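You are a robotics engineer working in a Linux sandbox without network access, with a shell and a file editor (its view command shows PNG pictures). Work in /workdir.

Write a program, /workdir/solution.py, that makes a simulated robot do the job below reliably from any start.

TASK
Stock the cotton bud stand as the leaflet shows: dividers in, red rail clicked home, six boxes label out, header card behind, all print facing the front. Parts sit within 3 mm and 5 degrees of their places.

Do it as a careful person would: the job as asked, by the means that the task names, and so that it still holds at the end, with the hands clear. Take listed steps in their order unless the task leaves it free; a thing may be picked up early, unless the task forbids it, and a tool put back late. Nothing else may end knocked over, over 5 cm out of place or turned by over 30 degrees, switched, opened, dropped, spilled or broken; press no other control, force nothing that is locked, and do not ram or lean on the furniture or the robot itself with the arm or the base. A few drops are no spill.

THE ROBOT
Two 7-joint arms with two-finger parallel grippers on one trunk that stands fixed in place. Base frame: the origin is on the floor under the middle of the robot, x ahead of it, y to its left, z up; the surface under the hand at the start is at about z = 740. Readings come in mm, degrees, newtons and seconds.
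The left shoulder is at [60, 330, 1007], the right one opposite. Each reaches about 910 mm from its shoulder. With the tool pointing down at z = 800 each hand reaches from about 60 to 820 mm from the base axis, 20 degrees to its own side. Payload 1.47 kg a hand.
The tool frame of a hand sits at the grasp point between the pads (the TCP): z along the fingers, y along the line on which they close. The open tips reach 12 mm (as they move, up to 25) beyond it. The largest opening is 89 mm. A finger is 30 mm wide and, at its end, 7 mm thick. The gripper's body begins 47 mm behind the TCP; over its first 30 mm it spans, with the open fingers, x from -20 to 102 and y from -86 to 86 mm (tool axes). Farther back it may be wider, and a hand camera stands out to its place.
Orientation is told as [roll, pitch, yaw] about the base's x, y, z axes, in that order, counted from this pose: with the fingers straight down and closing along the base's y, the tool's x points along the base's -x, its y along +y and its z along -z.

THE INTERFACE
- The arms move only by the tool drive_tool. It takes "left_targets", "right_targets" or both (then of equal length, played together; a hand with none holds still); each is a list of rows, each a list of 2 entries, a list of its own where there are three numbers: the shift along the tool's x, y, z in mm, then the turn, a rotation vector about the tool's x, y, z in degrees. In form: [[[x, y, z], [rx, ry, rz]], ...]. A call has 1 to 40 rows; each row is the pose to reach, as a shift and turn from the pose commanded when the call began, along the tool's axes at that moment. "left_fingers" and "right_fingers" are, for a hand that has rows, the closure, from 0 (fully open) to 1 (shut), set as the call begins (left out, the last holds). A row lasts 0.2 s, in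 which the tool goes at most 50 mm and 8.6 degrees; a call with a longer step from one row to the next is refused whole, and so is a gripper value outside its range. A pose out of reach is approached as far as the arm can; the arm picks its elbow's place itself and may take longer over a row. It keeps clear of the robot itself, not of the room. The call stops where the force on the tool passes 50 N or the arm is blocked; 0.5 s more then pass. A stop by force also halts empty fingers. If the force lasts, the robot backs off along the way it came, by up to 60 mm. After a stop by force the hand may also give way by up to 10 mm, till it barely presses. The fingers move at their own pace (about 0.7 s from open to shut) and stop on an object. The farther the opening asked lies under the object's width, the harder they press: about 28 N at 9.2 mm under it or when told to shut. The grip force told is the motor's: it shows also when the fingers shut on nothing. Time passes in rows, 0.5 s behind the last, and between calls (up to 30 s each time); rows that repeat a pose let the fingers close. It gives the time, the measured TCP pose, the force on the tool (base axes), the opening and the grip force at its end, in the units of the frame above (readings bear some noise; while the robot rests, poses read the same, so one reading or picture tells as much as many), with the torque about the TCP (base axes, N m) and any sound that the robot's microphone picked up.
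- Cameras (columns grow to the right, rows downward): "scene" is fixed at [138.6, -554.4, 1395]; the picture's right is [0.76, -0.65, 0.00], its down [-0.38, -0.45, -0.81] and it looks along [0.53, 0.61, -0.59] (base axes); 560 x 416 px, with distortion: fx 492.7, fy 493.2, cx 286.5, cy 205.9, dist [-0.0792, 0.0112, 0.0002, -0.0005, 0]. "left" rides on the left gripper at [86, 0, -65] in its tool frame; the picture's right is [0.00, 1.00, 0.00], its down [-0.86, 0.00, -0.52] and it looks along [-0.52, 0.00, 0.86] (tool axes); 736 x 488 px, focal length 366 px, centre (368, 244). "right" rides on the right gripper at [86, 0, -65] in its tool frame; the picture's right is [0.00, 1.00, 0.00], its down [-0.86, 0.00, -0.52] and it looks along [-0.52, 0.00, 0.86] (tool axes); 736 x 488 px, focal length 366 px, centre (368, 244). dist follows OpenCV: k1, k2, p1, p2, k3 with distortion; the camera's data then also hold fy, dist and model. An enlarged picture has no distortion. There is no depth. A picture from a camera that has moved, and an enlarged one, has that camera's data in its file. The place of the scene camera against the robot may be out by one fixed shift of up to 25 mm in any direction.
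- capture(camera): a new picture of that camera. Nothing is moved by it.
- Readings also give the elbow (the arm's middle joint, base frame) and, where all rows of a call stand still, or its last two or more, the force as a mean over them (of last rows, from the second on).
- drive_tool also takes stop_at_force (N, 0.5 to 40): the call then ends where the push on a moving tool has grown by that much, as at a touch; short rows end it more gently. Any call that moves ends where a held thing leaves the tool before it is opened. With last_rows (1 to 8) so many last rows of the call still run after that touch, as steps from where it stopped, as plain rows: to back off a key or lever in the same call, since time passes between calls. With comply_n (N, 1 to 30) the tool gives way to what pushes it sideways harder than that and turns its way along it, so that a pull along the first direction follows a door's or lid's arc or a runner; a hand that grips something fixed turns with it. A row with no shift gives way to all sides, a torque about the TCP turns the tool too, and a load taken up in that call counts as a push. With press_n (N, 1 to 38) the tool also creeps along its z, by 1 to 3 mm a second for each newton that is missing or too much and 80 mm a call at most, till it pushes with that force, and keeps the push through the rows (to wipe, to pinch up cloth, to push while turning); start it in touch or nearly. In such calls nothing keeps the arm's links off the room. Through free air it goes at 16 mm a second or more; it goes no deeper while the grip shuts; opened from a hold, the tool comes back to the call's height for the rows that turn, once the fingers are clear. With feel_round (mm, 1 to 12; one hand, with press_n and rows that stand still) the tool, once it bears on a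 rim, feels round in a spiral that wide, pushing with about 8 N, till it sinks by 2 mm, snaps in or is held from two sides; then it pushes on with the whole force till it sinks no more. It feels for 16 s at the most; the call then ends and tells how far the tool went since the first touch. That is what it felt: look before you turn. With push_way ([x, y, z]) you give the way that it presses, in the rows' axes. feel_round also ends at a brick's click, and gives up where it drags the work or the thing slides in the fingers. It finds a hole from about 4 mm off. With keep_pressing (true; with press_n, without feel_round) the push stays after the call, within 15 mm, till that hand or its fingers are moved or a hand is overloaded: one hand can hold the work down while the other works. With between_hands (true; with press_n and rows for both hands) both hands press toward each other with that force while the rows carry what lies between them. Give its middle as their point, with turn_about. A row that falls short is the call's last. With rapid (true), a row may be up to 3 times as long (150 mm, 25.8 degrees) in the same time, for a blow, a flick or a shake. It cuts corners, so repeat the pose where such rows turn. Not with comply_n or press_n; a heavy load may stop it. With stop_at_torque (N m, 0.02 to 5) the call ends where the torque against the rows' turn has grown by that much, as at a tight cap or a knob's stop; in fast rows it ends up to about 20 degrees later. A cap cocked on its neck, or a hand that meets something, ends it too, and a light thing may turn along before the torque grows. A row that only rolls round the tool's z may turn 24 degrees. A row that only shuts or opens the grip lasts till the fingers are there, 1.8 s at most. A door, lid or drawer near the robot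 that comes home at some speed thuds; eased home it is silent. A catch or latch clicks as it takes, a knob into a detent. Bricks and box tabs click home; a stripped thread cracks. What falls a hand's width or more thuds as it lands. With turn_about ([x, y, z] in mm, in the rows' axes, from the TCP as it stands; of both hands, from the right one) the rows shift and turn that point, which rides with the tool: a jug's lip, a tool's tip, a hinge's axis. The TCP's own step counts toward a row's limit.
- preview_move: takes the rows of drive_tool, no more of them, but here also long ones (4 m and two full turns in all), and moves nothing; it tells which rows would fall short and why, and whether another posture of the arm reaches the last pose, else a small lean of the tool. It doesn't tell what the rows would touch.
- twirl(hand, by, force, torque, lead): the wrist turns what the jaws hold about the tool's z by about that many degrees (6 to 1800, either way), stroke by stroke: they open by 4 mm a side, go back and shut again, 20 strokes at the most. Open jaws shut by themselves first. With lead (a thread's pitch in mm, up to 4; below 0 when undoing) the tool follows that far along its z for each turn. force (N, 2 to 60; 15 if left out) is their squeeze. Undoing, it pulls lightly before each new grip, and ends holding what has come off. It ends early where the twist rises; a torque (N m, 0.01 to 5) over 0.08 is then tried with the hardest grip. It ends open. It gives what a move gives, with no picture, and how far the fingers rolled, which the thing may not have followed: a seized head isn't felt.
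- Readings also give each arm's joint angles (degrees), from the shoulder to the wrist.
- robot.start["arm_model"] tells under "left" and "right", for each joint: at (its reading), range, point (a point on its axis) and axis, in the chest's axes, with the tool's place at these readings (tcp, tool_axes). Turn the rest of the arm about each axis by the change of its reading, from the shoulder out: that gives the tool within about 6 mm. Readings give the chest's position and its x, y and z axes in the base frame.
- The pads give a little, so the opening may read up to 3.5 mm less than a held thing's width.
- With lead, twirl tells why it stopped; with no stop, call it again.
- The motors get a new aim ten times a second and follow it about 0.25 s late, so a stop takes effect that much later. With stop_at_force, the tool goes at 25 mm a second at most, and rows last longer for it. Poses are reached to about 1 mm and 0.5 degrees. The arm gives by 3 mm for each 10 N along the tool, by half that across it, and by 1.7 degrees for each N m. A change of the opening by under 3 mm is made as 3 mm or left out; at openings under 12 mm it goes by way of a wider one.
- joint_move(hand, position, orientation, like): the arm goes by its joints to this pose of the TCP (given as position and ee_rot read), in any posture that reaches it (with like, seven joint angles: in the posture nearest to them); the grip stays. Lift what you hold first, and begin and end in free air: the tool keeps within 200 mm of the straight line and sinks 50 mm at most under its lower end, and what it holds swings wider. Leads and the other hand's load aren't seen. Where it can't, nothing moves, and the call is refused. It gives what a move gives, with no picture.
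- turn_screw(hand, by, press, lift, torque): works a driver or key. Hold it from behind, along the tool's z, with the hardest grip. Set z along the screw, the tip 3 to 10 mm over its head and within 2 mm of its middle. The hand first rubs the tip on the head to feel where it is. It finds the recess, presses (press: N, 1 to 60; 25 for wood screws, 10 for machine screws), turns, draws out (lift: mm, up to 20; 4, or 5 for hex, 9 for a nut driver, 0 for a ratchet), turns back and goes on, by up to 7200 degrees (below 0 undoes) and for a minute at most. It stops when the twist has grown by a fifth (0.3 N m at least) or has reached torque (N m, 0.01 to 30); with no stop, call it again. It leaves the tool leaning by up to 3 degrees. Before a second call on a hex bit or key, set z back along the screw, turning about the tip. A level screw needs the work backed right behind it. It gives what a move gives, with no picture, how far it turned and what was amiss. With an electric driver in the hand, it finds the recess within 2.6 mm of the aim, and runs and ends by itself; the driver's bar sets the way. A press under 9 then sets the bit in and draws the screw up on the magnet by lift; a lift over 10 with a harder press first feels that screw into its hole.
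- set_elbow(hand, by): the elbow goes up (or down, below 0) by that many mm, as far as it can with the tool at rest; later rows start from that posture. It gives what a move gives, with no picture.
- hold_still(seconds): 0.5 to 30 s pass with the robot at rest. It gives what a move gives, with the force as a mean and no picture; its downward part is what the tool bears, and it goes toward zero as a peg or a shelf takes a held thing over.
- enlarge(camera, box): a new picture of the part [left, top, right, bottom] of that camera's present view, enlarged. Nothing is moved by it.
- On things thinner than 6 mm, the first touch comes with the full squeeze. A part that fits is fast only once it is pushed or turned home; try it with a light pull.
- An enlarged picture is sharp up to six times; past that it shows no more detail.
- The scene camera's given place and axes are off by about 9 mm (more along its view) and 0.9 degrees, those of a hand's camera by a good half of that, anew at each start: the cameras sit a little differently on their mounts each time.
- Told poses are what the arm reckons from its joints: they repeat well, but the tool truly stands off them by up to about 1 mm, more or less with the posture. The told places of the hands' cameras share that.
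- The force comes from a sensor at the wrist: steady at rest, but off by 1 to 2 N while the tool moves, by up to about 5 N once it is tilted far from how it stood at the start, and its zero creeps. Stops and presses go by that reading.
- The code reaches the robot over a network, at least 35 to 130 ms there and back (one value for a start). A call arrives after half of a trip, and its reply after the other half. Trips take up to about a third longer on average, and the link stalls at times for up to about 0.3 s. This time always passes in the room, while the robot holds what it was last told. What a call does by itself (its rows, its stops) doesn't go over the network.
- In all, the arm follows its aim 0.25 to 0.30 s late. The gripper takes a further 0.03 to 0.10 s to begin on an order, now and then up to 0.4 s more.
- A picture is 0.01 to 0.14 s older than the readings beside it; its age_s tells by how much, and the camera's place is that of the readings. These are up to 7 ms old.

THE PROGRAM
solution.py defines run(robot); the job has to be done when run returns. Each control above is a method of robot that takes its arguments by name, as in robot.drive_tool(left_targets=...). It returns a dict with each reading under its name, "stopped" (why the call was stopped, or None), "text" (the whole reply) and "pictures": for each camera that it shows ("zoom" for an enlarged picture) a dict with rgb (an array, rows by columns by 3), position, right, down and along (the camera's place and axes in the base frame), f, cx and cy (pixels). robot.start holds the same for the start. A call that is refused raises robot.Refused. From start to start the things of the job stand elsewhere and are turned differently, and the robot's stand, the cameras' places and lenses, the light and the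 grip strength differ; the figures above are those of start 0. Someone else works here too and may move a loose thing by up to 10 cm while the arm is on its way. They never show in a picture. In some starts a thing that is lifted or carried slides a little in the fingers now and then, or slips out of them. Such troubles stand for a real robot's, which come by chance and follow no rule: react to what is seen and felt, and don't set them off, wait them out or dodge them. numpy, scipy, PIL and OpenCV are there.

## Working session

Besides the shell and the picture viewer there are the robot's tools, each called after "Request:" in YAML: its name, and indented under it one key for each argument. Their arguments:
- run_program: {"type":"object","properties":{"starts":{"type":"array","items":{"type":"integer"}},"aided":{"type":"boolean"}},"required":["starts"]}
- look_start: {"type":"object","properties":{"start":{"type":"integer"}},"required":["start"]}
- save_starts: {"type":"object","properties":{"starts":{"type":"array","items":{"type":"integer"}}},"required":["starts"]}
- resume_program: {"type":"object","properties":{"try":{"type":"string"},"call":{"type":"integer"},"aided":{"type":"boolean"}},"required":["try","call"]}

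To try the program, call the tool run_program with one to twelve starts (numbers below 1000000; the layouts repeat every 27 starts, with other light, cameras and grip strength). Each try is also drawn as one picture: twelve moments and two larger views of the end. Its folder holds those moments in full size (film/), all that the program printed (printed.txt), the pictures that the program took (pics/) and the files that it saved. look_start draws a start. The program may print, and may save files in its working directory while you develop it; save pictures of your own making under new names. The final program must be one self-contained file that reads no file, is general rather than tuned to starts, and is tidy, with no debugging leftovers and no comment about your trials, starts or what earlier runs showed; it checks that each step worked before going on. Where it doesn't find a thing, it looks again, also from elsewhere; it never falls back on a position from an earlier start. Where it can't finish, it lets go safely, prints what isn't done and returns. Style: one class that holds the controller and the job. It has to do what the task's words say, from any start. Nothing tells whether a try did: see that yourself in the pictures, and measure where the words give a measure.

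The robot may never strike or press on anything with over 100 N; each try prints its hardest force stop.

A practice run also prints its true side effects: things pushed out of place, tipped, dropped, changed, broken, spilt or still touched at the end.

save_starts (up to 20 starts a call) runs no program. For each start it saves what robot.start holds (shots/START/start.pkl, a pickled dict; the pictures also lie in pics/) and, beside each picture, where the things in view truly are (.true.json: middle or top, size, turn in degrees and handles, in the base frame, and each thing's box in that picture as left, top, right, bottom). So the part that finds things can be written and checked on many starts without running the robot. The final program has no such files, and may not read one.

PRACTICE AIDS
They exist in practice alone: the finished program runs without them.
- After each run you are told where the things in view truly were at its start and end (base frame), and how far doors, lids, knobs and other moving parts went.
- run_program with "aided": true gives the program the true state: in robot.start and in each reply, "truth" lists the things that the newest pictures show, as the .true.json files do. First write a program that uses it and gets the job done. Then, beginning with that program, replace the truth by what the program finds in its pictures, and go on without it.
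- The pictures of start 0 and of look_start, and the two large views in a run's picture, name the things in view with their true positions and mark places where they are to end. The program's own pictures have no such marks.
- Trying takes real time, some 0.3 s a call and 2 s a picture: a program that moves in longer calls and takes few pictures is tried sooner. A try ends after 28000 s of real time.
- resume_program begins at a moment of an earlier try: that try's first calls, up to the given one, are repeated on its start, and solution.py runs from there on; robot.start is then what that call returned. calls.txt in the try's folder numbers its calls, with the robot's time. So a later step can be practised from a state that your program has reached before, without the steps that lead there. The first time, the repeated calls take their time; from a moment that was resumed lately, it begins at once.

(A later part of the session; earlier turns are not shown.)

```bash
cd /workdir; cat src/a_shapes.py
```

```text
"""Stocks the cotton bud stand: dividers, price rail, six boxes, header card.

Things are found by fitting models of their edges to the hand cameras' pictures; the stand serves
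to calibrate those cameras. Grasps and paths are planned against a model of everything in view.
While one hand puts a part in, the other one watches it from the side.

Poses are 4 x 4 matrices in mm. A thing's own frame lies in the middle of its underside, with x
along its length, y toward its back and z up.
"""
import heapq
from contextlib import suppress
from functools import lru_cache
from itertools import combinations, islice, product
from types import SimpleNamespace as Record

import cv2
import numpy as np
from scipy import ndimage
from scipy.spatial import ConvexHull
from scipy.spatial.transform import Rotation

X, Y, Z = np.eye(3)
HANDS = ('left', 'right')
OTHER = {'left': 'right', 'right': 'left'}
SIDE = {'left': 1, 'right': -1}
TABLE = 740.0
TOOL_DOWN = np.diag([-1.0, 1.0, -1.0])
FULL_OPENING = 88.7
WRIST_REACH = 641.0

# Heights and ledges in the stand's frame.
LOW_FLOOR, HIGH_FLOOR, RIB = 18.0, 66.0, 6.0
DIVIDER_SEAT, RAIL_SEAT, CARD_SEAT = 6.0, 6.0, 36.0
LANE = 115.0
GROOVE_Y, CARD_Y = -70.3, 71.3
REST_SLOT = 20.0
LIFT = {'divider': 32, 'rail': 20, 'box': 14, 'card': 32}
RUB = {'divider': 1.6, 'rail': 2.2, 'card': 3.0}

# How far a fit may move a camera (mm, degrees), or a thing that may lie anyhow.
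FIXED, LOOSE = (1e-3, 1e-3), (1.0, 0.15)
FREE = np.full(6, 4.0)

# Ways in which the colour falls across an edge, from its inside to its outside.
GREY = np.array([1, 1, 1]) / 3
DARK = -GREY
YELLOW = np.array([0.4, 0.4, -0.8])
RED = np.array([1.0, -1.0, 0.0])
WOOD = np.array([0.9, 0.0, -0.9])
ANY = np.zeros(3)


def shift(x=0.0, y=0.0, z=0.0):
    return np.array([[1, 0, 0, x], [0, 1, 0, y], [0, 0, 1, z], [0, 0, 0, 1]], float)


def turn(axis, degrees, about=(0.0, 0.0, 0.0)):
    pose = shift()
    pose[:3, :3] = cv2.Rodrigues(np.radians(degrees) * np.asarray(axis, float))[0]
    pose[:3, 3] = about - pose[:3, :3] @ about
    return pose


def frame(x_axis, y_axis, z_axis, origin):
    return np.vstack([np.column_stack([x_axis, y_axis, z_axis, origin]), [0, 0, 0, 1]])


def inv(pose):
    return np.linalg.inv(pose)


def carry(pose, points):
    return (pose[:3, :3] @ np.transpose(points)).T + pose[:3, 3]


def unit(vectors):
    return vectors / (np.linalg.norm(vectors, axis=-1, keepdims=True) + 1e-12)


def to_step(pose):
    """A pose as six numbers: its shift and its rotation vector in degrees."""
    return np.concatenate([pose[:3, 3], np.degrees(cv2.Rodrigues(pose[:3, :3])[0].ravel())])


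def from_step(step):
    return shift(*step[:3]) @ turn(step[3:], 1.0)


def gap(a, b):
    """How far two poses lie apart, in mm and in degrees."""
    step = to_step(inv(a) @ b)
    return np.linalg.norm(step[:3]), np.linalg.norm(step[3:])


def between(a, b, mm, degrees):
    """Poses on the straight way from a to b, the last one being b."""
    step = to_step(inv(a) @ b)
    count = int(max(np.linalg.norm(step[:3]) / mm, np.linalg.norm(step[3:]) / degrees)) + 1
    return [a @ from_step(step * k / count) for k in range(1, count + 1)]


def levelled(pose):
    """The nearest pose that stands upright on the table."""
    return shift(*pose[:2, 3], TABLE) @ turn(Z, np.degrees(np.arctan2(pose[1, 0], pose[0, 0])))


def upright(pose):
    """The pose of a plate that no longer leans to either face."""
    return pose @ turn(X, -np.degrees(np.arctan2(pose[2, 1], pose[2, 2])))


def moved(thing, move=np.eye(4), **changes):
    """A copy of a thing, or of any record with a pose."""
    return Record(**{**vars(thing), 'pose': move @ thing.pose, **changes})


def centre(thing):
    return carry(thing.pose, thing.model.middle)


def block(xs, ys, zs):
    return np.array(list(product(xs, ys, zs)), float)


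def grid(span, step):
    steps = np.arange(-round(span / step), round(span / step) + 1) * step
    return np.array(list(product(steps, steps)), float)


def bulk(bodies, spacing):
    """Convex bodies, given by their corners, as eight planes each and as points along their edges."""
    solids, rims = [], []
    for corners in bodies:
        planes = ConvexHull(corners).equations
        planes = planes[np.unique(planes.round(3) + 0.0, axis=0, return_index=True)[1]]
        solids.append(np.resize(planes, (8, 4)))
        on = np.abs(corners @ planes[:, :3].T + planes[:, 3]) < 1e-3
        for (a, on_a), (b, on_b) in combinations(zip(corners, on), 2):
            if (on_a & on_b).sum() > 1:
                rims.append(np.linspace(a, b, int(np.linalg.norm(b - a) / spacing) + 2))
    return Record(solids=np.array(solids), rims=np.unique(np.vstack(rims).round(2), axis=0))


def joined(placed):
    """One bulk of several, each given with its pose."""
    return Record(solids=np.vstack([each.solids @ inv(pose) for each, pose in placed]),
                  rims=np.vstack([carry(pose, each.rims) for each, pose in placed]))


def solids_of(things):
    return np.vstack([np.zeros((0, 8, 4))] + [thing.model.solids @ inv(thing.pose) for thing in things])


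def distance(points, solids):
    """How far each point at least lies from the nearest solid; below zero inside it."""
    planes = solids.transpose(1, 0, 2).reshape(-1, 4).astype(np.float32)
    heights = planes[:, :3] @ points.reshape(-1, 3).T.astype(np.float32) + planes[:, 3:]
    return heights.reshape(8, len(solids), -1).max(0).min(0).reshape(points.shape[:-1])


def clearance(mover, poses, around, enough=10.0):
    """How near a bulk comes to another one in these poses, where that is less than enough."""
    placed = np.vstack([carry(pose, mover.rims) for pose in poses])
    low, high = placed.min(0) - enough, placed.max(0) + enough
    normals = around.solids[..., :3]
    apart = (normals @ (low + high) - np.abs(normals) @ (high - low)) / 2 + around.solids[..., 3]
    solids = around.solids[(apart < 0).all(1)]
    rims = around.rims[((around.rims > low) & (around.rims < high)).all(1)]
    least = min(distance(placed, solids).min(), enough) if len(solids) else enough
    if len(rims) and least > 0:
        least = min(least, distance(np.vstack([carry(inv(pose), rims) for pose in poses]), mover.solids).min())
    return least


def hidden(points, eye, solids):
    """Which points a solid hides from the eye."""
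    planes = solids.transpose(1, 0, 2).reshape(-1, 4)
    start = (planes[:, :3] @ points.T + planes[:, 3:] + 0.3).astype(np.float32)
    rate = (planes[:, :3] @ eye + planes[:, 3] + 0.3).astype(np.float32)[:, None] - start
    crossing = -start / np.where(np.abs(rate) < 1e-6, 1e-6, rate)
    enters = np.where(rate < 0, crossing, 0).reshape(8, len(solids), len(points)).max(0)
    leaves = np.where(rate < 0, 1, crossing).reshape(8, len(solids), len(points)).min(0)
    return (np.maximum(enters, 0) < np.minimum(leaves, 1)).any(0)


def edge(a, b, outward, colour=GREY, sides=(ANY, ANY), ridge=False):
    """A line on a thing: a step in colour, or a ridge; sides are the normals of the faces that meet in it."""
    return Record(a=np.array(a, float), b=np.array(b, float), outward=outward, colour=colour,
                  sides=sides, ridge=ridge)


def shape(bodies, edges, spacing, **more):
    """A kind of thing: its convex bodies, and points along the edges that a picture shows."""
    owners, points = [], []
    for line in edges:
        count = max(1, round(np.linalg.norm(line.b - line.a) / spacing))
        owners += [line] * count
        points += [line.a + (line.b - line.a) * (k + 0.5) / count for k in range(count)]
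    columns = {name: np.array([getattr(line, name) for line in owners])
               for name in ('outward', 'colour', 'sides', 'ridge')}
    lines = np.array([(e.a, e.b) for e in edges if np.linalg.norm(e.b - e.a) > 27])
    return Record(corners=bodies[0], middle=bodies[0].mean(0), points=np.array(points), lines=lines,
                  along=unit(np.array([e.b - e.a for e in owners])),
                  **vars(bulk(bodies, 6)), **columns, **more)


def plate(outline, thickness, colour, spacing, **more):
    """A shape that has this outline in x and z, given counterclockwise, all through its y."""
    ring = np.array([[x, 0, z] for x, z in outline], float)
    normals = unit(np.cross(Y, np.roll(ring, -1, 0) - ring))
    half, edges = Y * thickness / 2, []
    for a, b, normal, before in zip(ring, np.roll(ring, -1, 0), normals, np.roll(normals, 1, 0)):
        edges.append(edge(a - half, a + half, normal + before, colour, (normal, before)))
        for s in (1, -1):
            edges.append(edge(a + s * half, b + s * half, normal + s * Y, colour, (normal, s * Y)))
    return shape([np.vstack([ring - half, ring + half])], edges, spacing, thickness=thickness, **more)


def slab(length, thickness, height, colour, spacing, **more):
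    outline = [(-length / 2, 0), (length / 2, 0), (length / 2, height), (-length / 2, height)]
    return plate(outline, thickness, colour, spacing, **more)


def stand_shape():
    low, high = LOW_FLOOR, HIGH_FLOOR
    bodies = [block((-174.5, 174.5), (-80.5, 80.5), (0, low)),
              block((-174.5, 174.5), (-1.4, 80.5), (0, high))]
    edges = [edge((-169, -73.9, low), (169, -73.9, low), Y),
             edge((-169, -80.5, low), (169, -80.5, low), -Y),
             edge((-99, 69.1, high), (99, 69.1, high), Y),
             edge((-99, 73.55, high), (99, 73.55, high), -Y),
             edge((-169, 80.5, high), (169, 80.5, high), Y)]
    for s in (1, -1):
        for x, outward in ((55.0 * s, s * X), (60.05 * s, -s * X)):
            edges += [edge((x, -65, low), (x, -22, low), outward),
                      edge((x, -1.4, low + 3), (x, -1.4, high - 3), outward),
                      edge((x, 3, high), (x, 47, high), outward),
                      edge((x, 53, high), (x, 61, high), outward)]
        edges += [edge((56.5 * s, 62.3, high), (58.5 * s, 62.3, high), -Y),
                  edge((100.5 * s, 70.5, high), (100.5 * s, 72.2, high), -s * X)]
        for front, back, top in ((-80.5, -1.4, low + 14), (-1.4, 80.5, high + 14)):
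            bodies.append(block((170.7 * s, 174.5 * s), (front, back), (0, top)))
            for x, outward in ((174.5 * s, s * X), (170.7 * s, -s * X)):
                edges.append(edge((x, front + 1, top), (x, back - 2, top), outward))
    for lane in (-LANE, 0, LANE):
        edges.append(edge((lane - 53, -66.65, low), (lane + 53, -66.65, low), -Y))
        for y, top in ((-18.75, low + RIB), (-0.15, high + RIB), (49.9, high + RIB)):
            for s in (1, -1):
                edges.append(edge((lane - 45, y + 1.3 * s, top), (lane + 45, y + 1.3 * s, top), s * Y))
    for y, top in ((-18.75, low + RIB), (-0.15, high + RIB), (49.9, high + RIB)):
        bodies.append(block((-170, 170), (y - 1.2, y + 1.2), (0, top)))
    return shape(bodies, edges, 6)


def box_shape():
    """A box is clear; it is known by its lid's rim, sticker and tabs, and by its labels."""
    top, edges = 76.0, []
    for s in (1, -1):
        edges += [edge((-50, 21 * s, top), (50, 21 * s, top), s * Y, ridge=True),
                  edge((-50, 21.3 * s, 0.3), (50, 21.3 * s, 0.3), s * Y - Z, ANY),
                  edge((-36 - 14 * s, 21.5 * s, 63.5), (50, 21.5 * s, 63.5), Z),
                  edge((-36 - 14 * s, 21.5 * s, 15), (50, 21.5 * s, 15), -Z),
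                  edge((45 * s, -6, top), (45 * s, 6, top), -s * X),
                  edge((53.5 * s, -6, 66.5), (53.5 * s, 6, 66.5), Z, DARK, ridge=True),
                  edge((53.5 * s, -6, 57.5), (53.5 * s, 6, 57.5), -Z),
                  edge((53.5 * s, -19, 0), (53.5 * s, 19, 0), s * X - Z, ANY)]
        for t in (1, -1):
            edges += [edge((53 * s, 9 * t, top), (53 * s, 19 * t, top), s * X, ridge=True),
                      edge((46 * s, 7 * t, top), (51 * s, 7 * t, top), t * Y),
                      edge((53.3 * s, 21.3 * t, 20), (53.3 * s, 21.3 * t, 62), s * X + t * Y, ANY, (s * X, t * Y))]
    for y, left, right, low, high in ((-21.5, -52, -24, 15, 63.5), (21.5, -43.6, -12.3, 29.4, 46.3)):
        edges += [edge((left + 2, y, z), (right - 2, y, z), way * Z, DARK) for z, way in ((low, -1), (high, 1))]
        edges += [edge((x, y, low + 2), (x, y, high - 2), way * X, DARK) for x, way in ((left, -1), (right, 1))]
    angles = np.linspace(0, 2 * np.pi, 41)
    oval = np.column_stack([20 + 20.05 * np.cos(angles), 13.05 * np.sin(angles), 0 * angles + top])
    edges += [edge(a, b, unit(np.cross(b - a, Z)), YELLOW) for a, b in zip(oval, oval[1:])]
    return shape([block((-53.5, 53.5), (-21.5, 21.5), (0, top))], edges, 3.5, thickness=43.0)


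def leaflet_shape():
    corners = np.array([(-210, -96.5, 0), (210, -96.5, 0), (210, 38, 265), (-210, 38, 265)], float)
    edges = [edge(a, b, unit(a + b - 2 * corners.mean(0)))
             for a, b in zip(corners, np.roll(corners, -1, 0))]
    return shape([np.vstack([corners, corners[:2] * (1, -1, 1)])], edges, 12)


SHAPES = {
    'stand': stand_shape(),
    'box': box_shape(),
    'leaflet': leaflet_shape(),
    'divider': plate([(-63.5, 0), (63.5, 0), (63.5, 105), (10, 105), (-63.5, 50)], 4, ANY, 4),
    'rail': slab(338, 6, 32, RED, 6),
    'card': slab(200, 4, 190, DARK, 7),
    'divider rest': slab(150, 50, 30, WOOD, 6),
    'rail rest': slab(360, 40, 14, WOOD, 10),
    'card rest': slab(220, 75, 30, WOOD, 8),
}
FOREARM = bulk([block((-55, 405), (-55, 55), (-55, 55))], 25)


def stocked(parts):
    """The shape of the stand with parts in it, each given by its shape and its pose in the stand."""
    placed = [(SHAPES['stand'], np.eye(4))] + parts
    whole = {**vars(SHAPES['stand']), **vars(joined(placed))}
    whole['points'] = np.vstack([carry(pose, each.points) for each, pose in placed])
    for name in ('outward', 'along', 'sides'):
        whole[name] = np.concatenate([getattr(each, name) @ pose[:3, :3].T for each, pose in placed])
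    for name in ('colour', 'ridge'):
        whole[name] = np.concatenate([getattr(each, name) for each, _ in placed])
    return Record(**whole)


def fingertip(opening):
    """How far the tips reach beyond the TCP."""
    return np.sqrt(55.0 ** 2 - (opening / 2 - 8.5) ** 2) - 30


@lru_cache(None)
def gripper(opening):
    """The hand's bulk in the tool frame, fingers first."""
    pad, tip = opening / 2, fingertip(opening)
    swing = np.arcsin((pad - 8.5) / 55) + np.radians(26.5)
    knuckle = 35 + 56 * np.sin(swing), 56 * np.cos(swing) - 91
    fingers = []
    for half, profile in (
            (15, [(pad, tip), (pad + 7, tip), (pad + 7, tip - 10), (pad, tip - 10)]),
            (15, [(pad, tip - 10), (pad + 14, tip - 10), (pad + 14, tip - 42), (pad, tip - 42)]),
            (15, [(pad, tip - 42), (pad + 14, tip - 42), (pad + 33, tip - 57), (pad + 33, tip - 66),
                  (pad, tip - 66)]),
            (7, [(pad + 33, tip - 57), knuckle, (50, -95), (pad, tip - 66)])):
        for s in (1, -1):
            fingers.append(np.array([(x, y * s, z) for x in (-half, half) for y, z in profile]))
    body = [np.vstack([block((-22, 22), (-52, 52), [-47]), block((-38, 38), (-52, 52), (-95, -160))]),
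            np.vstack([block((70, 110), (-15, 15), (-58, -102)), block([35], (-15, 15), (-112, -138))]),
            block((-58, -35), (-25, 25), (-82, -122)),
            block((-42, 42), (-42, 42), (-160, -280))]
    return bulk(fingers + body, 16)


@lru_cache(None)
def grasps(kind, anyhow=False):
    """Ways to pinch a part: the tool's pose in the part's frame, the width held, and a cost.

    The fingers take the faces and come from above. Anyhow, they come from all sides, and they may
    also take the upper and the lower edge; the divider's edges only near its low end.
    """
    model, found = SHAPES[kind], []
    middle, size = model.rims.mean(0) * (1, 0, 1), np.ptp(model.corners, axis=0).max()
    rims = bulk([model.corners], 1).rims
    pad = block(np.arange(-13.5, 14, 3), [0], np.arange(-37, 0, 2))
    tilts = np.array([8, 15, 22, 30, 40, 50, 60, 65, 70, 75, 80, 90])
    tilts = np.arange(0, 360, 15) if anyhow else np.r_[0, tilts, -tilts]
    edgewise = turn(Y, -18.4 * (kind == 'divider')) @ turn(X, 90)
    for closing, tilt, across in product([np.eye(4), edgewise][:1 + anyhow], tilts, np.arange(-12, 13)):
        axes = closing @ turn(Y, tilt) @ frame(*TOOL_DOWN, 0 * X)
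        ray = middle + across * size / 24 * axes[:3, 0] + np.outer(np.arange(-220, 220, 0.25), axes[:3, 2])
        inside = ray[distance(ray, model.solids) <= 0]
        depths = (10, 12, 15, 18, 26, 34, 42) + (model.thickness - 0.5,) * (closing is edgewise)
        for entry, depth in product(inside[:1], depths):
            tips = shift(*entry) @ axes @ shift(z=depth)
            touched = pad[distance(carry(tips, pad), model.solids) <= 0]
            own = carry(inv(tips), rims)
            held = own[(np.abs(own[:, 0]) < 15) & (own[:, 2] < 0), 1]
            if len(touched) < (20 if closing is edgewise else 28) or not len(held) or np.ptp(held) > 80:
                continue
            width = round(np.ptp(held))
            lever = np.linalg.norm((carry(tips, touched.mean(0)) - middle) * (1, anyhow, anyhow))
            cost = lever / np.sqrt(touched.var(0).sum()) / 4 + 45 / len(touched) + 20 / depth
            for spin in (0, 180):
                tool = tips @ shift(0, (held.max() + held.min()) / 2, -fingertip(width)) @ turn(Z, spin)
                found.append(Record(tool=tool, depth=depth, width=width, cost=cost))
    return found
```

```bash
cd /workdir; cat src/b_motion.py
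```

```text
class Stocker:
    """Drives both arms, keeps a model of the table, and does the job."""

    def __init__(self, robot):
        self.robot = robot
        self.state = robot.start
        chest = frame(*np.array(self.state['chest axes']), self.state['chest position'])
        self.arms, self.mount = {}, {}
        for hand in HANDS:
            model, picture = self.state['arm_model'][hand], self.state['pictures'][hand]
            self.arms[hand] = Record(
                at=np.radians(model['at']), limits=np.radians(model['range']) + np.radians([7, -7]),
                points=carry(chest, model['point']), axes=unit(model['axis'] @ chest[:3, :3].T),
                tool=chest @ frame(*np.array(model['tool_axes']), model['tcp']))
            camera = frame(picture['right'], picture['down'], picture['along'], picture['position'])
            self.mount[hand] = inv(self.tool(hand)) @ from_step(to_step(camera))
        self.aimed = {hand: self.tool(hand) for hand in HANDS}
        self.white, self.calibrated, self.things = {}, [], {}
        self.fences = [block((280, 1200), (-1200, 1200), (TABLE, TABLE + 210)),
                       block((800, 1200), (-1200, 1200), (TABLE, TABLE + 280))]
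        self.slots = self.places()
        self.held, self.surveyed = None, False

    # ---- The robot ----

    def tool(self, hand):
        turned = Rotation.from_euler('xyz', self.state[hand + '_ee_rot'], degrees=True).as_matrix()
        return frame(*(turned @ TOOL_DOWN).T, self.state[hand + '_position'])

    def joints(self, hand):
        return np.radians(self.state[hand + '_joint angles'])

    def opening(self, hand):
        return int(np.clip(round(self.state[hand + '_grip_width']), 0, 88))

    def force(self, hand):
        return np.array(self.state[hand + '_wrist_force'])

    def holds(self, hand):
        return self.held is not None and self.held.hand == hand

    def call(self, control, goals=None, **arguments):
        """Uses a control, notes what each hand was last told, and notices when the held part is gone."""
        self.state = getattr(self.robot, control)(**arguments)
        for hand, goal in (goals or {}).items():
            self.aimed[hand] = self.tool(hand) if self.state['stopped'] else goal
        if self.held:
            hand, part, grasp = self.held.hand, self.held.part, self.held.grasp
            part.pose = self.tool(hand) @ inv(grasp.tool)
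            if ('left the tool' in (self.state['stopped'] or '')
                    or self.state[hand + '_grip_width'] < grasp.width * 0.6):
                self.held, part.lost = None, True
                raise RuntimeError(f'the {part.name} slipped out of the fingers')

    def settle(self, seconds=0.5):
        self.call('hold_still', seconds=seconds)

    def play(self, hand, way, touch=None, opening=None):
        """Goes through poses, one a row; tells whether it got to the last one unstopped."""
        more = {'stop_at_force': touch} if touch else {}
        if opening is not None:
            more[hand + '_fingers'] = float(np.clip(1 - opening / FULL_OPENING, 0, 1))
        for first in range(0, len(way), 40):
            poses = way[first:first + 40]
            rows = [to_step(inv(self.aimed[hand]) @ pose).reshape(2, 3).tolist() for pose in poses]
            self.call('drive_tool', {hand: poses[-1]}, **{hand + '_targets': rows}, **more)
            if self.state['stopped']:
                return False
        return True

    def drive(self, hand, goal, pace=25.0, touch=None, opening=None):
        """Goes straight to a pose, at pace mm a row; tells whether it got there unstopped."""
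        return self.play(hand, between(self.aimed[hand], goal, pace, min(pace / 2, 7.0)), touch, opening)

    def move(self, hand, goal, pace=25.0, touch=None, opening=None):
        """Goes straight to a pose through free air."""
        self.arrive(hand, goal, self.drive(hand, goal, pace, touch, opening))

    def arrive(self, hand, goal, unstopped):
        mm, degrees = gap(self.tool(hand), goal)
        if not unstopped or mm > 5 or degrees > 2.5:
            raise RuntimeError(f'the {hand} hand did not get through')

    def trim(self, hand, goal, point):
        """Makes up for what the arm has missed of a pose, as it shows at a point of the tool frame."""
        for _ in range(4):
            miss = carry(goal, point) - carry(self.tool(hand), point)
            if np.linalg.norm(miss[:2]) < 0.12:
                break
            self.drive(hand, shift(*miss[:2]) @ self.aimed[hand])

    def fingers(self, hand, opening):
        self.play(hand, [self.aimed[hand]] * 3, opening=opening)

    # ---- Kinematics ----

    def forward(self, hand, joints):
        """The tool's pose, and a point on and the direction of each joint's axis."""
        arm, pose, points, axes = self.arms[hand], np.eye(4), [], []
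        for point, axis, angle in zip(arm.points, arm.axes, np.degrees(joints - arm.at)):
            points.append(carry(pose, point))
            axes.append(pose[:3, :3] @ axis)
            pose = pose @ turn(axis, angle, point)
        return pose @ arm.tool, np.array(points), np.array(axes)

    def solve(self, hand, goal, joints, ease=0):
        """Joint angles for a pose, or None; the first ease steps also raise the elbow."""
        for step in range(ease + 20):
            tool, points, axes = self.forward(hand, joints)
            twist = cv2.Rodrigues(goal[:3, :3] @ tool[:3, :3].T)[0].ravel()
            error = np.r_[(goal[:3, 3] - tool[:3, 3]) / 300, twist]
            if step >= ease and np.linalg.norm(error) < 5e-4:
                return joints
            jacobian = np.vstack([np.cross(axes, tool[:3, 3] - points).T / 300, axes.T])
            pull = -joints * Z[[0, 0, 2, 0, 0, 0, 0]] * (step < ease)
            change = pull + jacobian.T @ np.linalg.solve(
                jacobian @ jacobian.T + 2e-4 * np.eye(6), error - jacobian @ pull)
            change *= min(1, 0.5 / (np.abs(change).max() + 1e-9))
            joints = np.clip(joints + change, *self.arms[hand].limits.T)
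        return None

    def postures(self, hand, goal):
        """Joint angles that reach a pose with the elbow up and the wrist not flipped over."""
        arm = self.arms[hand]
        wrist = carry(goal, (0, 0, -247)) - arm.points[0]
        for forearm, extra in product(np.radians([0, 70, -70]), (0, 2 * np.pi)):
            seed = np.array([np.arctan2(wrist[1], wrist[0]) * arm.axes[0, 2], 0.2, 0, 1.6, forearm, 1.0, 0])
            spin = inv(self.forward(hand, seed)[0]) @ goal
            seed[6] = np.arctan2(spin[0, 1] - spin[1, 0], spin[0, 0] + spin[1, 1])
            if extra and abs(seed[6]) < 2.2:
                continue
            seed[6] -= extra * np.sign(seed[6])
            joints = self.solve(hand, goal, seed, ease=10)
            if joints is not None and abs(joints[2]) < 0.7 and abs(joints[4]) < 2.0 and abs(joints[6]) < 2.8:
                yield joints

    def stretch(self, hand, tools):
        """The least distance from shoulder to wrist that these poses ask for."""
        tools = np.asarray(tools)
        flange = tools[..., :3, 3] - 247 * tools[..., :3, 2] - self.arms[hand].points[0]
        along = (flange * tools[..., :3, 2]).sum(-1)
        return np.hypot(along, np.sqrt(np.abs((flange ** 2).sum(-1) - along ** 2)) - 76)

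    # ---- Room to move ----

    def obstacles(self, hand, *but, arm=True):
        """All that a hand must keep clear of, but for the named things and what it holds."""
        but += (self.held.part.name,) if self.holds(hand) else ()
        placed = [(thing.model, thing.pose) for thing in self.things.values()
                  if thing.name not in but and not thing.lost]
        placed.append((bulk([block((150, 1500), (-1500, 1500), (0, TABLE))] + self.fences, 1e4), np.eye(4)))
        if arm:
            other = OTHER[hand]
            joints = self.forward(other, self.joints(other))[1]
            along = unit(joints[4] - joints[3])
            across = unit(np.cross(along, X + Y / 3 + Z / 7))
            placed += [(FOREARM, frame(along, across, np.cross(along, across), joints[3])),
                       (gripper(self.opening(other)), self.tool(other))]
        return joined(placed)

    def arm_clear(self, hand, joints, around):
        points = self.forward(hand, joints)[1]
        return distance(np.linspace(points[3], points[4], 8), around.solids).min() > 62

    def follow(self, hand, joints, tools, around):
        """The joint angles at the end of straight moves through these poses, or None."""
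        for a, b in zip(tools, tools[1:]):
            for pose in between(a, b, 70, 12):
                joints = self.solve(hand, pose, joints)
                if joints is None or not self.arm_clear(hand, joints, around):
                    return None
        return joints

    def posture_for(self, hand, tools, around):
        """Joint angles at the first pose from which the arm gets through the others, or None."""
        for joints in self.postures(hand, tools[0]):
            if self.arm_clear(hand, joints, around) and self.follow(hand, joints, tools, around) is not None:
                return joints
        return None

    def traveller(self, hand):
        """A hand as it is about to set out: its pose, its posture, and its bulk with that of its load."""
        load = [(self.held.part.model, inv(self.held.grasp.tool))] if self.holds(hand) else []
        return Record(hand=hand, pose=self.tool(hand), joints=self.joints(hand), loaded=bool(load),
                      bulk=joined([(gripper(self.opening(hand)), np.eye(4))] + load))

    def sweep(self, hand, first, last, loaded=False):
        """The tool's poses between two postures; a load goes straight, and turns about the vertical."""
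        shares = np.linspace(0, 1, int(np.abs(last - first).max() / 0.06) + 2)
        tools = [self.forward(hand, first + share * (last - first))[0] for share in shares]
        if not loaded:
            return tools
        spin = sum(to_step(b @ inv(a))[5] for a, b in zip(tools, tools[1:]))
        tilt, way = to_step(inv(turn(Z, spin) @ tools[0]) @ tools[-1])[3:], (tools[-1] - tools[0])[:3, 3]
        shares = np.linspace(0, 1, int(max(np.linalg.norm(way) / 20, (abs(spin) + np.linalg.norm(tilt)) / 6)) + 2)
        return [shift(*way * t) @ turn(Z, spin * t, tools[0][:3, 3]) @ tools[0] @ turn(tilt, t) for t in shares]

    def exits(self, hand, pose, mover, around):
        """Ways from a pose out into free air that need no turning, the cheapest first."""
        along = unit(np.cross(pose[:3, 1], Z) + 1e-3 * pose[:3, 2] * (1, 1, 0))
        axes = np.array([30 * along, 30 * np.cross(Z, along), 16 * Z])
        least = min(clearance(mover, [pose], around) - 1.5, 8)
        queue, done, ends = [(0.0, (0, 0, 0), None, [pose, pose])], set(), []
        while queue and queue[0][0] < 420:
            cost, cell, _, way = heapq.heappop(queue)
            if cell in done or cost and self.stretch(hand, way[-1]) > WRIST_REACH:
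                continue
            room = clearance(mover, between(*way[-2:], 12, 5), around, 20)
            if room < least:
                continue
            done.add(cell)
            end = way[-1][:3, 3]
            if (all(np.linalg.norm(end - other) > 12 + cost / 4 for other in ends)
                    and clearance(mover, way[-1:], around, 20) >= 20):
                ends.append(end)
                yield Record(cost=cost, way=way, least=least, end=end, joints=None, tried=False)
            for step in product((0, 1, -1), (0, 1, -1), (0, 1, 2)):
                onward = tuple(np.add(cell, step))
                if onward not in done:
                    price = np.linalg.norm(step @ axes) * (1 + (20 - room) / 25)
                    heapq.heappush(queue, (cost + price, onward, cell, way + [shift(*onward @ axes) @ pose]))

    def open_up(self, hand, exit_, joints, mover, around):
        """Straightens a way out, and tells whether the arm can follow it."""
        if not exit_.tried:
            way, rest = exit_.way[:1], exit_.way[2:]
            while rest:
                far = next(k for k in range(len(rest) - 1, -1, -1) if k == 0 or clearance(
                    mover, between(way[-1], rest[k], 12, 5), around) >= exit_.least)
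                way, rest = way + [rest[far]], rest[far + 1:]
            exit_.way, exit_.joints, exit_.tried = way, self.follow(hand, joints, way, around), True
        return exit_.joints is not None

    def route(self, traveller, goal, posture, around):
        """A way to a pose: out into free air, across, and in again; or None."""
        hand, mover = traveller.hand, traveller.bulk
        sources = [self.exits(hand, pose, mover, around) for pose in (traveller.pose, goal)]
        outs, ins, refused = [], [], set()
        for number in (1, 5, 15, 45):
            for known, source in zip((outs, ins), sources):
                known += islice(source, number - len(known))
            pairs = sorted(product(outs, ins), key=lambda pair: (
                pair[0].cost + pair[1].cost + 0.7 * np.linalg.norm(pair[0].end - pair[1].end)))
            for out, into in pairs:
                if ((id(out), id(into)) in refused or not self.open_up(hand, out, traveller.joints, mover, around)
                        or not self.open_up(hand, into, posture, mover, around)):
                    continue
                refused.add((id(out), id(into)))
                tools = self.sweep(hand, out.joints, into.joints, traveller.loaded)
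                order = np.argsort((np.arange(len(tools)) + 2) % 5, kind='stable')
                if any(clearance(mover, [tools[i]], around, 17) < 17 for i in order):
                    continue
                if (self.follow(hand, out.joints, tools, around) is not None if traveller.loaded else all(
                        self.arm_clear(hand, joints, around) for joints in np.linspace(out.joints, into.joints, 12))):
                    return Record(out=out, into=into, tools=tools)
        return None

    def travel(self, hand, goal, posture):
        """Takes a hand and its load to a pose, by way of its home where there is no direct route."""
        if max(gap(self.tool(hand), goal)) < 2:
            return
        around = self.obstacles(hand)
        route = self.route(self.traveller(hand), goal, posture, around)
        if route is None:
            self.pass_along(hand, self.route(self.traveller(hand), *self.home(hand), around))
            route = self.route(self.traveller(hand), goal, posture, around)
        self.pass_along(hand, route)

    def pass_along(self, hand, route):
        if route is None:
            raise RuntimeError(f'the {hand} hand has no free route')
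        for pose in route.out.way[1:]:
            self.move(hand, pose, pace=12)
        first, last, end = route.out.joints, route.into.joints, route.into.way[-1]
        if self.holds(hand):
            self.arrive(hand, end, self.play(hand, route.tools[1:-1] + [end]))
        else:
            turns = np.abs(last - first) * (1, 1, 1, 1, 1, 1, 0.4)
            for joints in np.linspace(first, last, int(turns.max()) + 2)[1:]:
                self.swing(hand, end if np.allclose(joints, last) else self.forward(hand, joints)[0], joints)
        for pose in route.into.way[-2::-1]:
            self.move(hand, pose, pace=12)

    def swing(self, hand, pose, joints):
        """Goes to a pose by the joints, or in rows along the same way where that is refused."""
        angles = Rotation.from_matrix(pose[:3, :3] @ TOOL_DOWN).as_euler('xyz', degrees=True)
        try:
            self.call('joint_move', {hand: pose}, hand=hand, position=pose[:3, 3].tolist(),
                      orientation=angles.tolist(), like=np.degrees(joints).tolist())
        except self.robot.Refused:
            tools = [self.aimed[hand]] + self.sweep(hand, self.joints(hand), joints)[1:-1] + [pose]
            self.play(hand, [step for a, b in zip(tools, tools[1:]) for step in between(a, b, 45, 8)])
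        self.arrive(hand, pose, not self.state['stopped'])

    def home(self, hand):
        pose = shift(400, 330 * SIDE[hand], TABLE + 420) @ turn(Z, 180) @ frame(*TOOL_DOWN, 0 * X)
        return pose, next(self.postures(hand, pose))

    def aim(self, hand, target, eye, spin=0):
        """Brings a hand's camera near to eye, looking at target, its wrist spun by about so much."""
        around, mover, options = self.obstacles(hand), self.traveller(hand).bulk, []
        toward = unit((self.arms[hand].points[0] - target) * (1, 1, 0))
        for nearer, higher, extra in product((0, 50, 100, 160, 230), (0, 50, 110, 180), (0, 20, -20, 45, -45, 80, -80)):
            place = eye + nearer * toward + higher * Z
            along = unit(target - place)
            right = unit(np.cross(along, Z - toward))
            camera = frame(right, np.cross(along, right), along, place) @ turn(Z, spin + extra)
            options.append((nearer + higher + abs(extra) * 1.5, camera @ turn(X, -5) @ inv(self.mount[hand])))
        for _, pose in sorted(options, key=lambda option: option[0]):
            if self.stretch(hand, pose) < WRIST_REACH - 10 and clearance(mover, [pose], around, 35) >= 35:
                posture = self.posture_for(hand, [pose], around)
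                if posture is not None:
                    return self.travel(hand, pose, posture)
        raise RuntimeError(f'the {hand} camera has no place to look from')
```

```bash
cd /workdir; cat src/c_vision.py src/d_finding.py
```

```text
    # ---- Pictures ----

    def picture(self, hand, focus=None):
        """A view from a hand at rest, enlarged around the focus points if there are any."""
        tool = self.tool(hand)
        if focus is None:
            shot = self.robot.capture(camera=hand)['pictures'][hand]
        else:
            lens = self.robot.start['pictures'][hand]
            plain = Record(camera=tool @ self.mount[hand], f=lens['f'], centre=(lens['cx'], lens['cy']))
            pixels, size = self.project(plain, focus)[0], np.array(lens['rgb'].shape[1::-1])
            half = size / 2 * np.clip((np.ptp(pixels, axis=0) / size).max() * 1.1, 0.2, 1)
            middle = np.clip((pixels.min(0) + pixels.max(0)) / 2, half, size - half)
            box = np.r_[middle - half, middle + half].round().astype(int).tolist()
            shot = self.robot.enlarge(camera=hand, box=box)['pictures']['zoom']
        white = self.white.setdefault(hand, np.median(shot['rgb'].reshape(-1, 3), axis=0) + 1)
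        other = OTHER[hand]
        hands = [gripper(self.opening(hand)).solids[:9] @ inv(tool),
                 gripper(self.opening(other)).solids @ inv(self.tool(other))]
        return Record(hand=hand, tool=tool, camera=tool @ self.mount[hand], f=shot['f'],
                      centre=np.array([shot['cx'], shot['cy']]) - 0.5,
                      image=(shot['rgb'] / white).astype(np.float32),
                      hands=np.vstack(hands) - (0, 0, 0, 2.0), maps={})

    def look(self, hand, target, eye, spin=0):
        self.aim(hand, np.asarray(target, float), np.asarray(eye, float), spin)
        self.settle()
        return self.picture(hand)

    @staticmethod
    def project(view, points):
        """The pixels of points, and their depths."""
        seen = (points - view.camera[:3, 3]) @ view.camera[:3, :3]
        depth = np.maximum(seen[..., 2], 1)
        return seen[..., :2] / depth[..., None] * view.f + view.centre, depth

    @staticmethod
    def framed(view, pixels, border=4):
        return ((pixels > border) & (pixels < np.array(view.image.shape[1::-1]) - border - 1)).all(-1)

    def screens(self, group):
        """The solids of all known things that are not in a group."""
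        names = [thing.name for thing in group]
        return solids_of(thing for thing in self.things.values() if not thing.lost and thing.name not in names)

    def sight(self, thing, view, solids, stride=1):
        """The edge points of a thing that no solid hides, and how each should look in the view.

        Where both faces of an edge show, the one that looks more upward is the brighter one; but
        not on a dark thing.
        """
        model, eye, axes = thing.model, view.camera[:3, 3], thing.pose[:3, :3]
        local, sides, colour = model.points[::stride], model.sides[::stride], model.colour[::stride]
        crease = ((sides * (carry(inv(thing.pose), eye) - local)[:, None]).sum(2) > 0).all(1)
        across = sides[:, 1] - sides[:, 0]
        fall = np.sign((-across @ axes[2]).round(1)) * (colour != DARK).any(1)
        outward = np.where(crease[:, None], across * fall[:, None], model.outward[::stride])
        points = carry(thing.pose, local)
        (pixels, along, across), (depth, _, _) = self.project(view, points + 0.1 * np.array(
            [0 * local, model.along[::stride], outward]) @ axes.T)
        along, across, least = along - pixels, across - pixels, 0.015 * view.f / depth
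        normal = unit(along[:, ::-1] * (-1, 1))
        facing = (normal * across).sum(1)
        keep = (depth > 20) & (np.linalg.norm(along, axis=1) > least) & (np.abs(facing) > least)
        keep[keep] = ~hidden(points[keep], eye, solids)
        return Record(local=local[keep], points=points[keep], pixels=pixels[keep],
                      normal=(normal * np.sign(facing)[:, None])[keep], ridge=model.ridge[::stride][keep],
                      colour=np.where(crease[:, None], GREY, colour)[keep])

    def match(self, view, seen, reach):
        """Looks for each edge point within reach pixels across its edge: offsets and strengths."""
        steps = np.arange(-reach - 3, reach + 3.1, 0.5)
        across = seen.pixels[:, None] + seen.normal[:, None] * steps[:, None]
        along = seen.normal[:, None, ::-1] * (-1, 1)
        profile = np.mean([cv2.remap(view.image, (across + k * along).astype(np.float32), None,
                                     cv2.INTER_CUBIC, borderMode=cv2.BORDER_REPLICATE)
                           for k in (-1.5, 0, 1.5)], axis=0)
        slope = -2 * ndimage.gaussian_filter1d(profile, 1.4, axis=1, order=1, mode='nearest')
        bend = -5 * ndimage.gaussian_filter1d(profile, 1.8, axis=1, order=2, mode='nearest')
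        signed = (np.where(seen.ridge[:, None, None], bend, slope) * seen.colour[:, None]).sum(2)
        response = np.where(seen.colour.any(1)[:, None], signed, np.sqrt((slope ** 2).mean(2)))
        response /= 0.3 + 0.7 * profile.mean((1, 2))[:, None]
        before, here, after = response[:, 4:-6], response[:, 5:-5], response[:, 6:-4]
        steps = steps[5:-5]
        peaks = np.where((here >= before) & (here > after) & (here > 0), here, 0)
        best = np.argmax(np.sqrt(peaks) * np.exp(-0.5 * (steps / reach) ** 2), axis=1)
        a, b, c, strength = (v[np.arange(len(best)), best] for v in (before, here, after, peaks))
        offset = steps[best] + np.clip(0.25 * (a - c) / np.minimum(a - 2 * b + c, -1e-6), -0.5, 0.5)
        return offset, strength

    def fit(self, things, views, reaches=(5, 3, 2, 2), loose=None, hints=None):
        """Moves things, and a little the cameras, till the things' edges lie on those in the views.

        Each thing comes with its slack: the spread of six small steps about its pivot. Loose is
        the same for each camera. With hints, one for each view of how the things seem moved in it,
        a step common to all cameras is sought too. Gives the views with their cameras moved. Each
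        thing's score is then the share of its visible edge points that were found.
        """
        loose = [(0.3, 0.06)] * len(views) if loose is None else loose
        spread = np.concatenate([thing.slack for thing in things] + [np.repeat(s, 3) for s in loose]
                                + [np.repeat((8, 1) if hints else (1e-4, 1e-4), 3)])
        steps = np.zeros((len(things) + len(views) + 1, 6))
        origins, cameras = [thing.pose @ shift(*thing.pivot) for thing in things], [v.camera for v in views]
        views = [Record(**vars(view)) for view in views]
        for view, step, hint in zip(views, steps[len(things):], hints or ()):
            step[:] = to_step(inv(hint @ view.camera) @ view.camera)
            view.camera = inv(hint) @ view.camera
        others = self.screens(things)
        for reach in reaches:
            solids = np.vstack([others, solids_of(things)])
            pairs = []
            for (i, thing), (j, view) in product(enumerate(things), enumerate(views)):
                seen = self.sight(thing, view, np.vstack([solids, view.hands]))
                inside = self.framed(view, seen.pixels)
                if inside.any():
                    seen = Record(**{key: value[inside] for key, value in vars(seen).items()})
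                    offset, strength = self.match(view, seen, reach)
                    pairs.append(Record(i=i, j=j, seen=seen, strength=strength,
                                        goal=seen.pixels + seen.normal * offset[:, None]))
            for _ in range(3):
                normal, right = np.diag(spread ** -2.0), -steps.ravel() / spread ** 2
                for pair in pairs:
                    thing, view = things[pair.i], views[pair.j]
                    point = carry(inv(view.camera) @ thing.pose, pair.seen.local)
                    flat, n = point[:, :2] / point[:, 2:], pair.seen.normal
                    pair.miss = ((pair.goal - view.centre - flat * view.f) * n).sum(1)
                    pair.leeway = np.maximum(0.45 * view.f / point[:, 2], 1)
                    pull = np.column_stack([n, -(flat * n).sum(1)]) * view.f / point[:, 2:]
                    own = pull @ view.camera[:3, :3].T @ thing.pose[:3, :3]
                    rows = np.zeros((len(n), len(steps), 6))
                    rows[:, pair.i] = np.c_[own, np.radians(np.cross(pair.seen.local - thing.pivot, own))]
                    rows[:, -1] = rows[:, len(things) + pair.j] = -np.c_[pull, np.radians(np.cross(point, pull))]
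                    rows = rows.reshape(len(n), -1)
                    weight = np.clip(pair.strength / 0.08 - 0.2, 0, 1) / (1 + (pair.miss * 4 / reach) ** 2)
                    normal += rows.T @ (rows * weight[:, None])
                    right += rows.T @ (pair.miss * weight)
                steps += np.linalg.solve(normal, right).reshape(-1, 6)
                for thing, origin, step in zip(things, origins, steps):
                    thing.pose = origin @ from_step(step) @ shift(*-thing.pivot)
                for view, camera, step in zip(views, cameras, steps[len(things):]):
                    view.common = from_step(steps[-1])
                    view.camera = camera @ view.common @ from_step(step)
        for i, thing in enumerate(things):
            found = [(p.strength > 0.02) & (np.abs(p.miss) < p.leeway) for p in pairs if p.i == i]
            thing.count = sum(map(len, found))
            thing.score = sum(map(np.sum, found)) / (thing.count + 5)
        return views

    @staticmethod
    def edge_maps(view, colour, blur):
        """For twelve directions, how near each pixel lies to an edge of that colour and direction, up to 120."""
        key = tuple(colour), blur
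        if key not in view.maps:
            smooth = cv2.GaussianBlur(view.image, (0, 0), 0.8)
            light = 0.3 + 0.7 * cv2.blur(smooth.mean(2), (7, 7))
            channel = smooth @ (colour if np.any(colour) else GREY).astype(np.float32)
            du, dv = (cv2.Sobel(channel, -1, *order) / -8 / light for order in ((1, 0), (0, 1)))
            maps = []
            for angle in np.radians(np.arange(12) * 30):
                c, s = float(np.cos(angle)), float(np.sin(angle))
                facing = du * c + dv * s
                strength = (facing if np.any(colour) else np.abs(facing)) - np.abs(du * s - dv * c)
                strength = np.clip(strength / 0.05 - 0.1, 0, 1)
                strength = cv2.dilate(strength, np.ones((2 * (blur // 2) + 1,) * 2, np.uint8))
                strength = cv2.GaussianBlur(strength, (0, 0), blur * 0.5)
                maps.append(strength - 0.7 * cv2.blur(strength, (8 * blur + 9,) * 2))
            view.maps[key] = (np.array(maps) * 120).round().astype(np.int8)
        return view.maps[key]

    def scan(self, things, views, plane, places, angles, step, solids=np.zeros((0, 8, 4))):
        """Tries things as one group at many places and angles in a plane.

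        Gives, for the best angles at the best places, a score and the move that brings them there.
        """
        found, middle = [], places.mean(0)
        offsets = (places - middle) @ plane[:3, :2].T
        for angle in angles:
            group = [moved(thing, plane @ shift(*middle) @ turn(Z, angle) @ inv(plane)) for thing in things]
            blocking = np.vstack([solids_of(group), solids])
            total, inside, count = np.zeros(len(places)), np.zeros(len(places)), 0
            for thing, view in product(group, views):
                stride = round(np.sqrt(len(thing.model.points)) / 5)
                seen = self.sight(thing, view, np.vstack([blocking, view.hands]), stride)
                range_to = np.linalg.norm(carry(plane, (*middle, 0)) - view.camera[:3, 3])
                blur = min((1, 2, 3, 5, 8), key=lambda b: abs(b - 0.7 * step * view.f / range_to))
                x, y, z = (np.float32(carry(inv(view.camera), seen.points).T[..., None])
                           + np.float32((offsets @ view.camera[:3, :3]).T[:, None]))
                scale, (rows, columns) = np.float32(view.f) / np.maximum(z, 1), view.image.shape[:2]
                u, v = ((w * scale + np.float32(c + 0.5)).astype(np.int32) for w, c in zip((x, y), view.centre))
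                framed = (u > 4) & (u < columns - 5) & (v > 4) & (v < rows - 5)
                way = np.round(np.degrees(np.arctan2(*seen.normal.T[::-1])) / 30).astype(np.int32) % 12
                cells = ((way[:, None] * rows + v) * columns + u) * framed
                for colour in set(map(tuple, seen.colour)):
                    own = (seen.colour == colour).all(1)
                    total += (self.edge_maps(view, np.array(colour), blur).take(cells[own]) * framed[own]).sum(0)
                inside += framed.sum(0)
                count += len(way)
            scores = total / np.maximum(inside, 0.5 * count + 1)
            best = np.argmax(scores)
            found.append((scores[best], plane @ shift(*places[best]) @ turn(Z, angle) @ inv(plane)))
        scores = np.array([score for score, _ in found])
        peaks = scores == ndimage.maximum_filter1d(scores, 5, mode='nearest')
        return sorted((hit for hit, peak in zip(found, peaks) if peak), key=lambda hit: -hit[0])[:3]

    # ---- Finding things ----

    @staticmethod
    def thing(kind, pose=np.eye(4), name=None, rest=None):
        """A thing that stands on the table, or in a rest."""
        lean = 2.0 if kind in ('divider', 'card', 'rail') else 0.15
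        return Record(name=name or kind, kind=kind, model=SHAPES[kind], pose=pose, rest=rest, lost=False,
                      astray=False, count=0, score=0.0, pivot=np.zeros(3),
                      slack=np.array([10, 10, 0.5, lean, 0.15, 5]))

    def group(self, thing):
        """A thing, and with it the rest that it is or stands in, and what else stands in that."""
        rest = thing.rest or thing.name
        return [thing] + [other for other in self.things.values()
                          if other is not thing and rest in (other.name, other.rest)]

    def warm(self, view, points, within):
        """Which points lie, in the view, within so many mm of something wooden, red or yellow."""
        if 'warm' not in view.maps:
            red, _, blue = cv2.split(cv2.blur(view.image, (3, 3)))
            cool = (red - blue < 0.11 * (red + blue + 0.2)).astype(np.uint8)
            view.maps['warm'] = cv2.distanceTransform(cool, cv2.DIST_L2, 3)
        pixels, depth = self.project(view, points)
        framed = self.framed(view, pixels)
        u, v = (pixels * framed[:, None]).astype(int).T
        return framed & (view.maps['warm'][v, u] < within * view.f / depth)

    def search(self, group, views, area, yaws, mark=None, tries=12):
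        """Finds copies of a group of things that stands at the origin, in an area of the table.

        A mark (height, mm) narrows the search to where warm colour shows that near the group's axis.
        """
        hits, plane = [], shift(z=TABLE)
        group = [moved(thing, plane) for thing in group]
        for x, y in product(*(np.arange(low, high, 100) for low, high in area)):
            places = block(np.arange(x, x + 100, 4.0), np.arange(y, y + 100, 4.0), [TABLE + 40])
            aside = [(np.abs(self.project(v, places.mean(0))[0] / v.centre - 1).max(), i) for i, v in enumerate(views)]
            seeing = [views[i] for off, i in sorted(aside)[:2] if off < 1.1]
            if mark and seeing:
                places[:, 2] = TABLE + mark[0]
                places = places[np.any([self.warm(view, places, mark[1]) for view in seeing], axis=0)]
            if seeing and len(places):
                hits += self.scan(group, seeing, plane, places[:, :2], yaws, 4)
        for view in views:
            view.maps.clear()
        found = [[moved(thing, move) for thing in group] for _, move in sorted(hits, key=lambda hit: -hit[0])[:tries]]
        for copies in found:
            self.fit(copies, views, (6, 4, 3, 2, 2))
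        return sorted(found, key=lambda copies: -sum(thing.score for thing in copies))

    def refine(self, group, views, span=9, twist=4, plane=None):
        """Copies of things that stand together, moved by up to span mm if the views show them better so."""
        step = max(1.5, span / 25)
        hits = self.scan(group, views, levelled(group[0].pose) if plane is None else plane, grid(span, step),
                         np.linspace(-twist, twist, 9 if twist < 10 else 25), step, self.screens(group))
        results = []
        for move, bonus in [(np.eye(4), 0.04)] + [(move, 0) for _, move in hits[:2]]:
            copies = [moved(thing, move, slack=np.minimum(thing.slack, (1, 3, 3, 3, 3, 2))) for thing in group]
            self.fit(copies, views, (7, 5, 3, 2, 2))
            results.append((np.average([c.score for c in copies], weights=[c.count + 1 for c in copies]) + bonus, copies))
        return self.seat(max(results, key=lambda result: result[0])[1], views)

    def seat(self, group, views):
        """Fits once more the parts of a group that stand in a rest, now with their feet in its slots."""
        rests = {thing.name: thing for thing in group}
        parts = [thing for thing in group if thing.rest in rests]
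        for part in parts:
            rest = rests[part.rest].pose
            own = inv(rest) @ part.pose
            slot = np.sign(own[1, 3]) * REST_SLOT * (part.rest == 'card rest')
            twist = np.degrees(np.arctan(own[1, 0] / own[0, 0]))
            top = carry(part.pose, part.model.corners.max(0) * Z)
            part.pose = upright(rest @ shift(own[0, 3], slot, own[2, 3]) @ turn(Z, -twist) @ frame(*own[:3, :3].T, 0 * X))
            _, aside, high = carry(inv(part.pose), top)
            part.pose = part.pose @ turn(X, -np.degrees(np.arctan2(aside, high)))
            part.slack = part.slack * (1, 0, 1, 1, 1, 0) + (0, 0.2, 0, 0, 0, 0.1)
        if parts:
            self.fit(group, views, (3, 2, 2))
            for part in parts:
                part.slack = part.slack * (1, 0, 1, 1, 1, 0) + (0, 10, 0, 0, 0, 5)
        return group

    def calibrate(self, hand, views):
        """Corrects where a camera sits on its hand, from views of the stand; tells if that worked."""
        stand = self.thing('stand', levelled(self.things['stand'].pose))
        stand.slack[2] = 0.3
        hints = [self.scan([stand], [view], stand.pose, grid(28, 2), np.arange(-4, 4.1), 2)[0][1]
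                 for view in views]
        correction = self.fit([stand], views, (7, 5, 3, 2, 2), hints=hints)[0].common
        if stand.score < 0.8:
            return False
        self.things['stand'] = stand
        self.mount[hand] = self.mount[hand] @ correction
        return True

    def overview(self, round_):
        """Views of the whole table from both hands, from other places in each round."""
        views = []
        for hand, (ahead, aside, back) in product(HANDS, ((650, 190, (150, -60)), (640, 450, (80, 50)))):
            target = np.array([ahead, aside * SIDE[hand], TABLE])
            eye = target + (-back[0] - 70 * (round_ % 3), (60 * (round_ % 2) - back[1]) * SIDE[hand], 500)
            views.append(self.look(hand, target, eye))
        return views

    def find_stand(self, views):
        """Finds the stand, in each camera's views apart, as the cameras do not agree yet."""
        found = [stand for hand in HANDS for stand, in self.search(
            [self.thing('stand')], [view for view in views if view.hand == hand],
            ((500, 860), (-200, 300)), np.arange(-125, -54, 2.5), tries=3) if stand.score > 0.7]
        if not found:
            raise RuntimeError('the stand is not to be seen')
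        self.things['stand'] = max(found, key=lambda stand: stand.score * stand.count)

    def calibrate_hands(self):
        middle = carry(self.things['stand'].pose, (0, 0, 40))
        for hand in HANDS:
            places = (-110, (-110, 60, 260)), (-35, (-40, -20, 290)), (35, (-160, 120, 230)), (110, (-80, 20, 270))
            if hand not in self.calibrated:
                views = [self.look(hand, middle, middle + np.multiply(eye, (1, SIDE[hand], 1)), spin)
                         for spin, eye in places]
                if not self.calibrate(hand, views):
                    raise RuntimeError(f'the {hand} camera does not show the stand well')
                self.calibrated.append(hand)
                self.watch(hand)

    def watch(self, hand):
        """Puts a hand beside the stand, out of the other one's way, with the stand in its view."""
        middle = carry(self.things['stand'].pose, (0, 0, 50))
        self.aim(hand, middle, middle + (-230, 330 * SIDE[hand], 310), 180)
        if self.opening(hand) < 80 and not self.holds(hand):
            self.fingers(hand, FULL_OPENING)

    def find_parts(self, views):
        """Finds the leaflet, the rests and the parts."""
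        def best(group, area, yaws, mark=None, tries=12, least=0.7):
            found = self.search(group, views, area, yaws, mark, tries)
            if not found or found[0][-1].score < least:
                raise RuntimeError(f'the {group[-1].name} is not to be seen')
            self.things.update({thing.name: thing for thing in self.seat(found[0], views)})

        area, (x, y) = ((360, 960), (-560, 740)), self.things['stand'].pose[:2, 3]
        best([self.thing('leaflet')], ((x + 150, x + 350), (y - 130, y + 170)), np.arange(-110, -69, 4), None, 4, 0.45)
        boxes = []
        for box, in self.search([self.thing('box', shift(-20))], views, area, np.arange(0, 360, 12), (76, 4), 30):
            if box.score > 0.78 and distance(centre(box), solids_of(boxes + [self.things['stand']])) > 15:
                boxes.append(moved(box, name=f'box {len(boxes) + 1}'))
        if len(boxes) < 6:
            raise RuntimeError('not all boxes are to be seen')
        self.things.update({box.name: box for box in boxes[:6]})
        for kind, name, pose, yaws, mark in (
                ('rail', 'rail', shift(z=5), np.arange(-180, 0, 2), (20, 8)),
                ('card', 'card', shift(0, REST_SLOT, 6), np.arange(0, 360, 4), (30, 35)),
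                ('divider', 'right divider', shift(z=6), np.arange(0, 360, 5), (30, 15))):
            best([self.thing(kind + ' rest'), self.thing(kind, pose, name, kind + ' rest')], area, yaws, mark)
        slot = self.things['card rest'].pose @ shift(0, -REST_SLOT, 6)
        copies = [self.refine([self.thing('divider', slot @ turn(Z, yaw), 'left divider', 'card rest')], views, 3, 1)[0]
                  for yaw in (0, 180)]
        self.things['left divider'] = max(copies, key=lambda copy: copy.score)
        left, right = self.things['card rest'].pose[1, 3] + 140, self.things['divider rest'].pose[1, 3] - 75
        self.fences = [block((280, 1200), (left, 1200), (TABLE, TABLE + 140)),
                       block((280, 1200), (-1200, right), (TABLE, TABLE + 110))]

    def take_stock(self, round_):
        self.things = {}
        views = self.overview(round_)
        self.find_stand(views)
        self.calibrate_hands()
        for view in views:
            view.camera = view.tool @ self.mount[view.hand]
        self.find_parts(views)
        self.surveyed = True
        self.note(*self.things.values())
```

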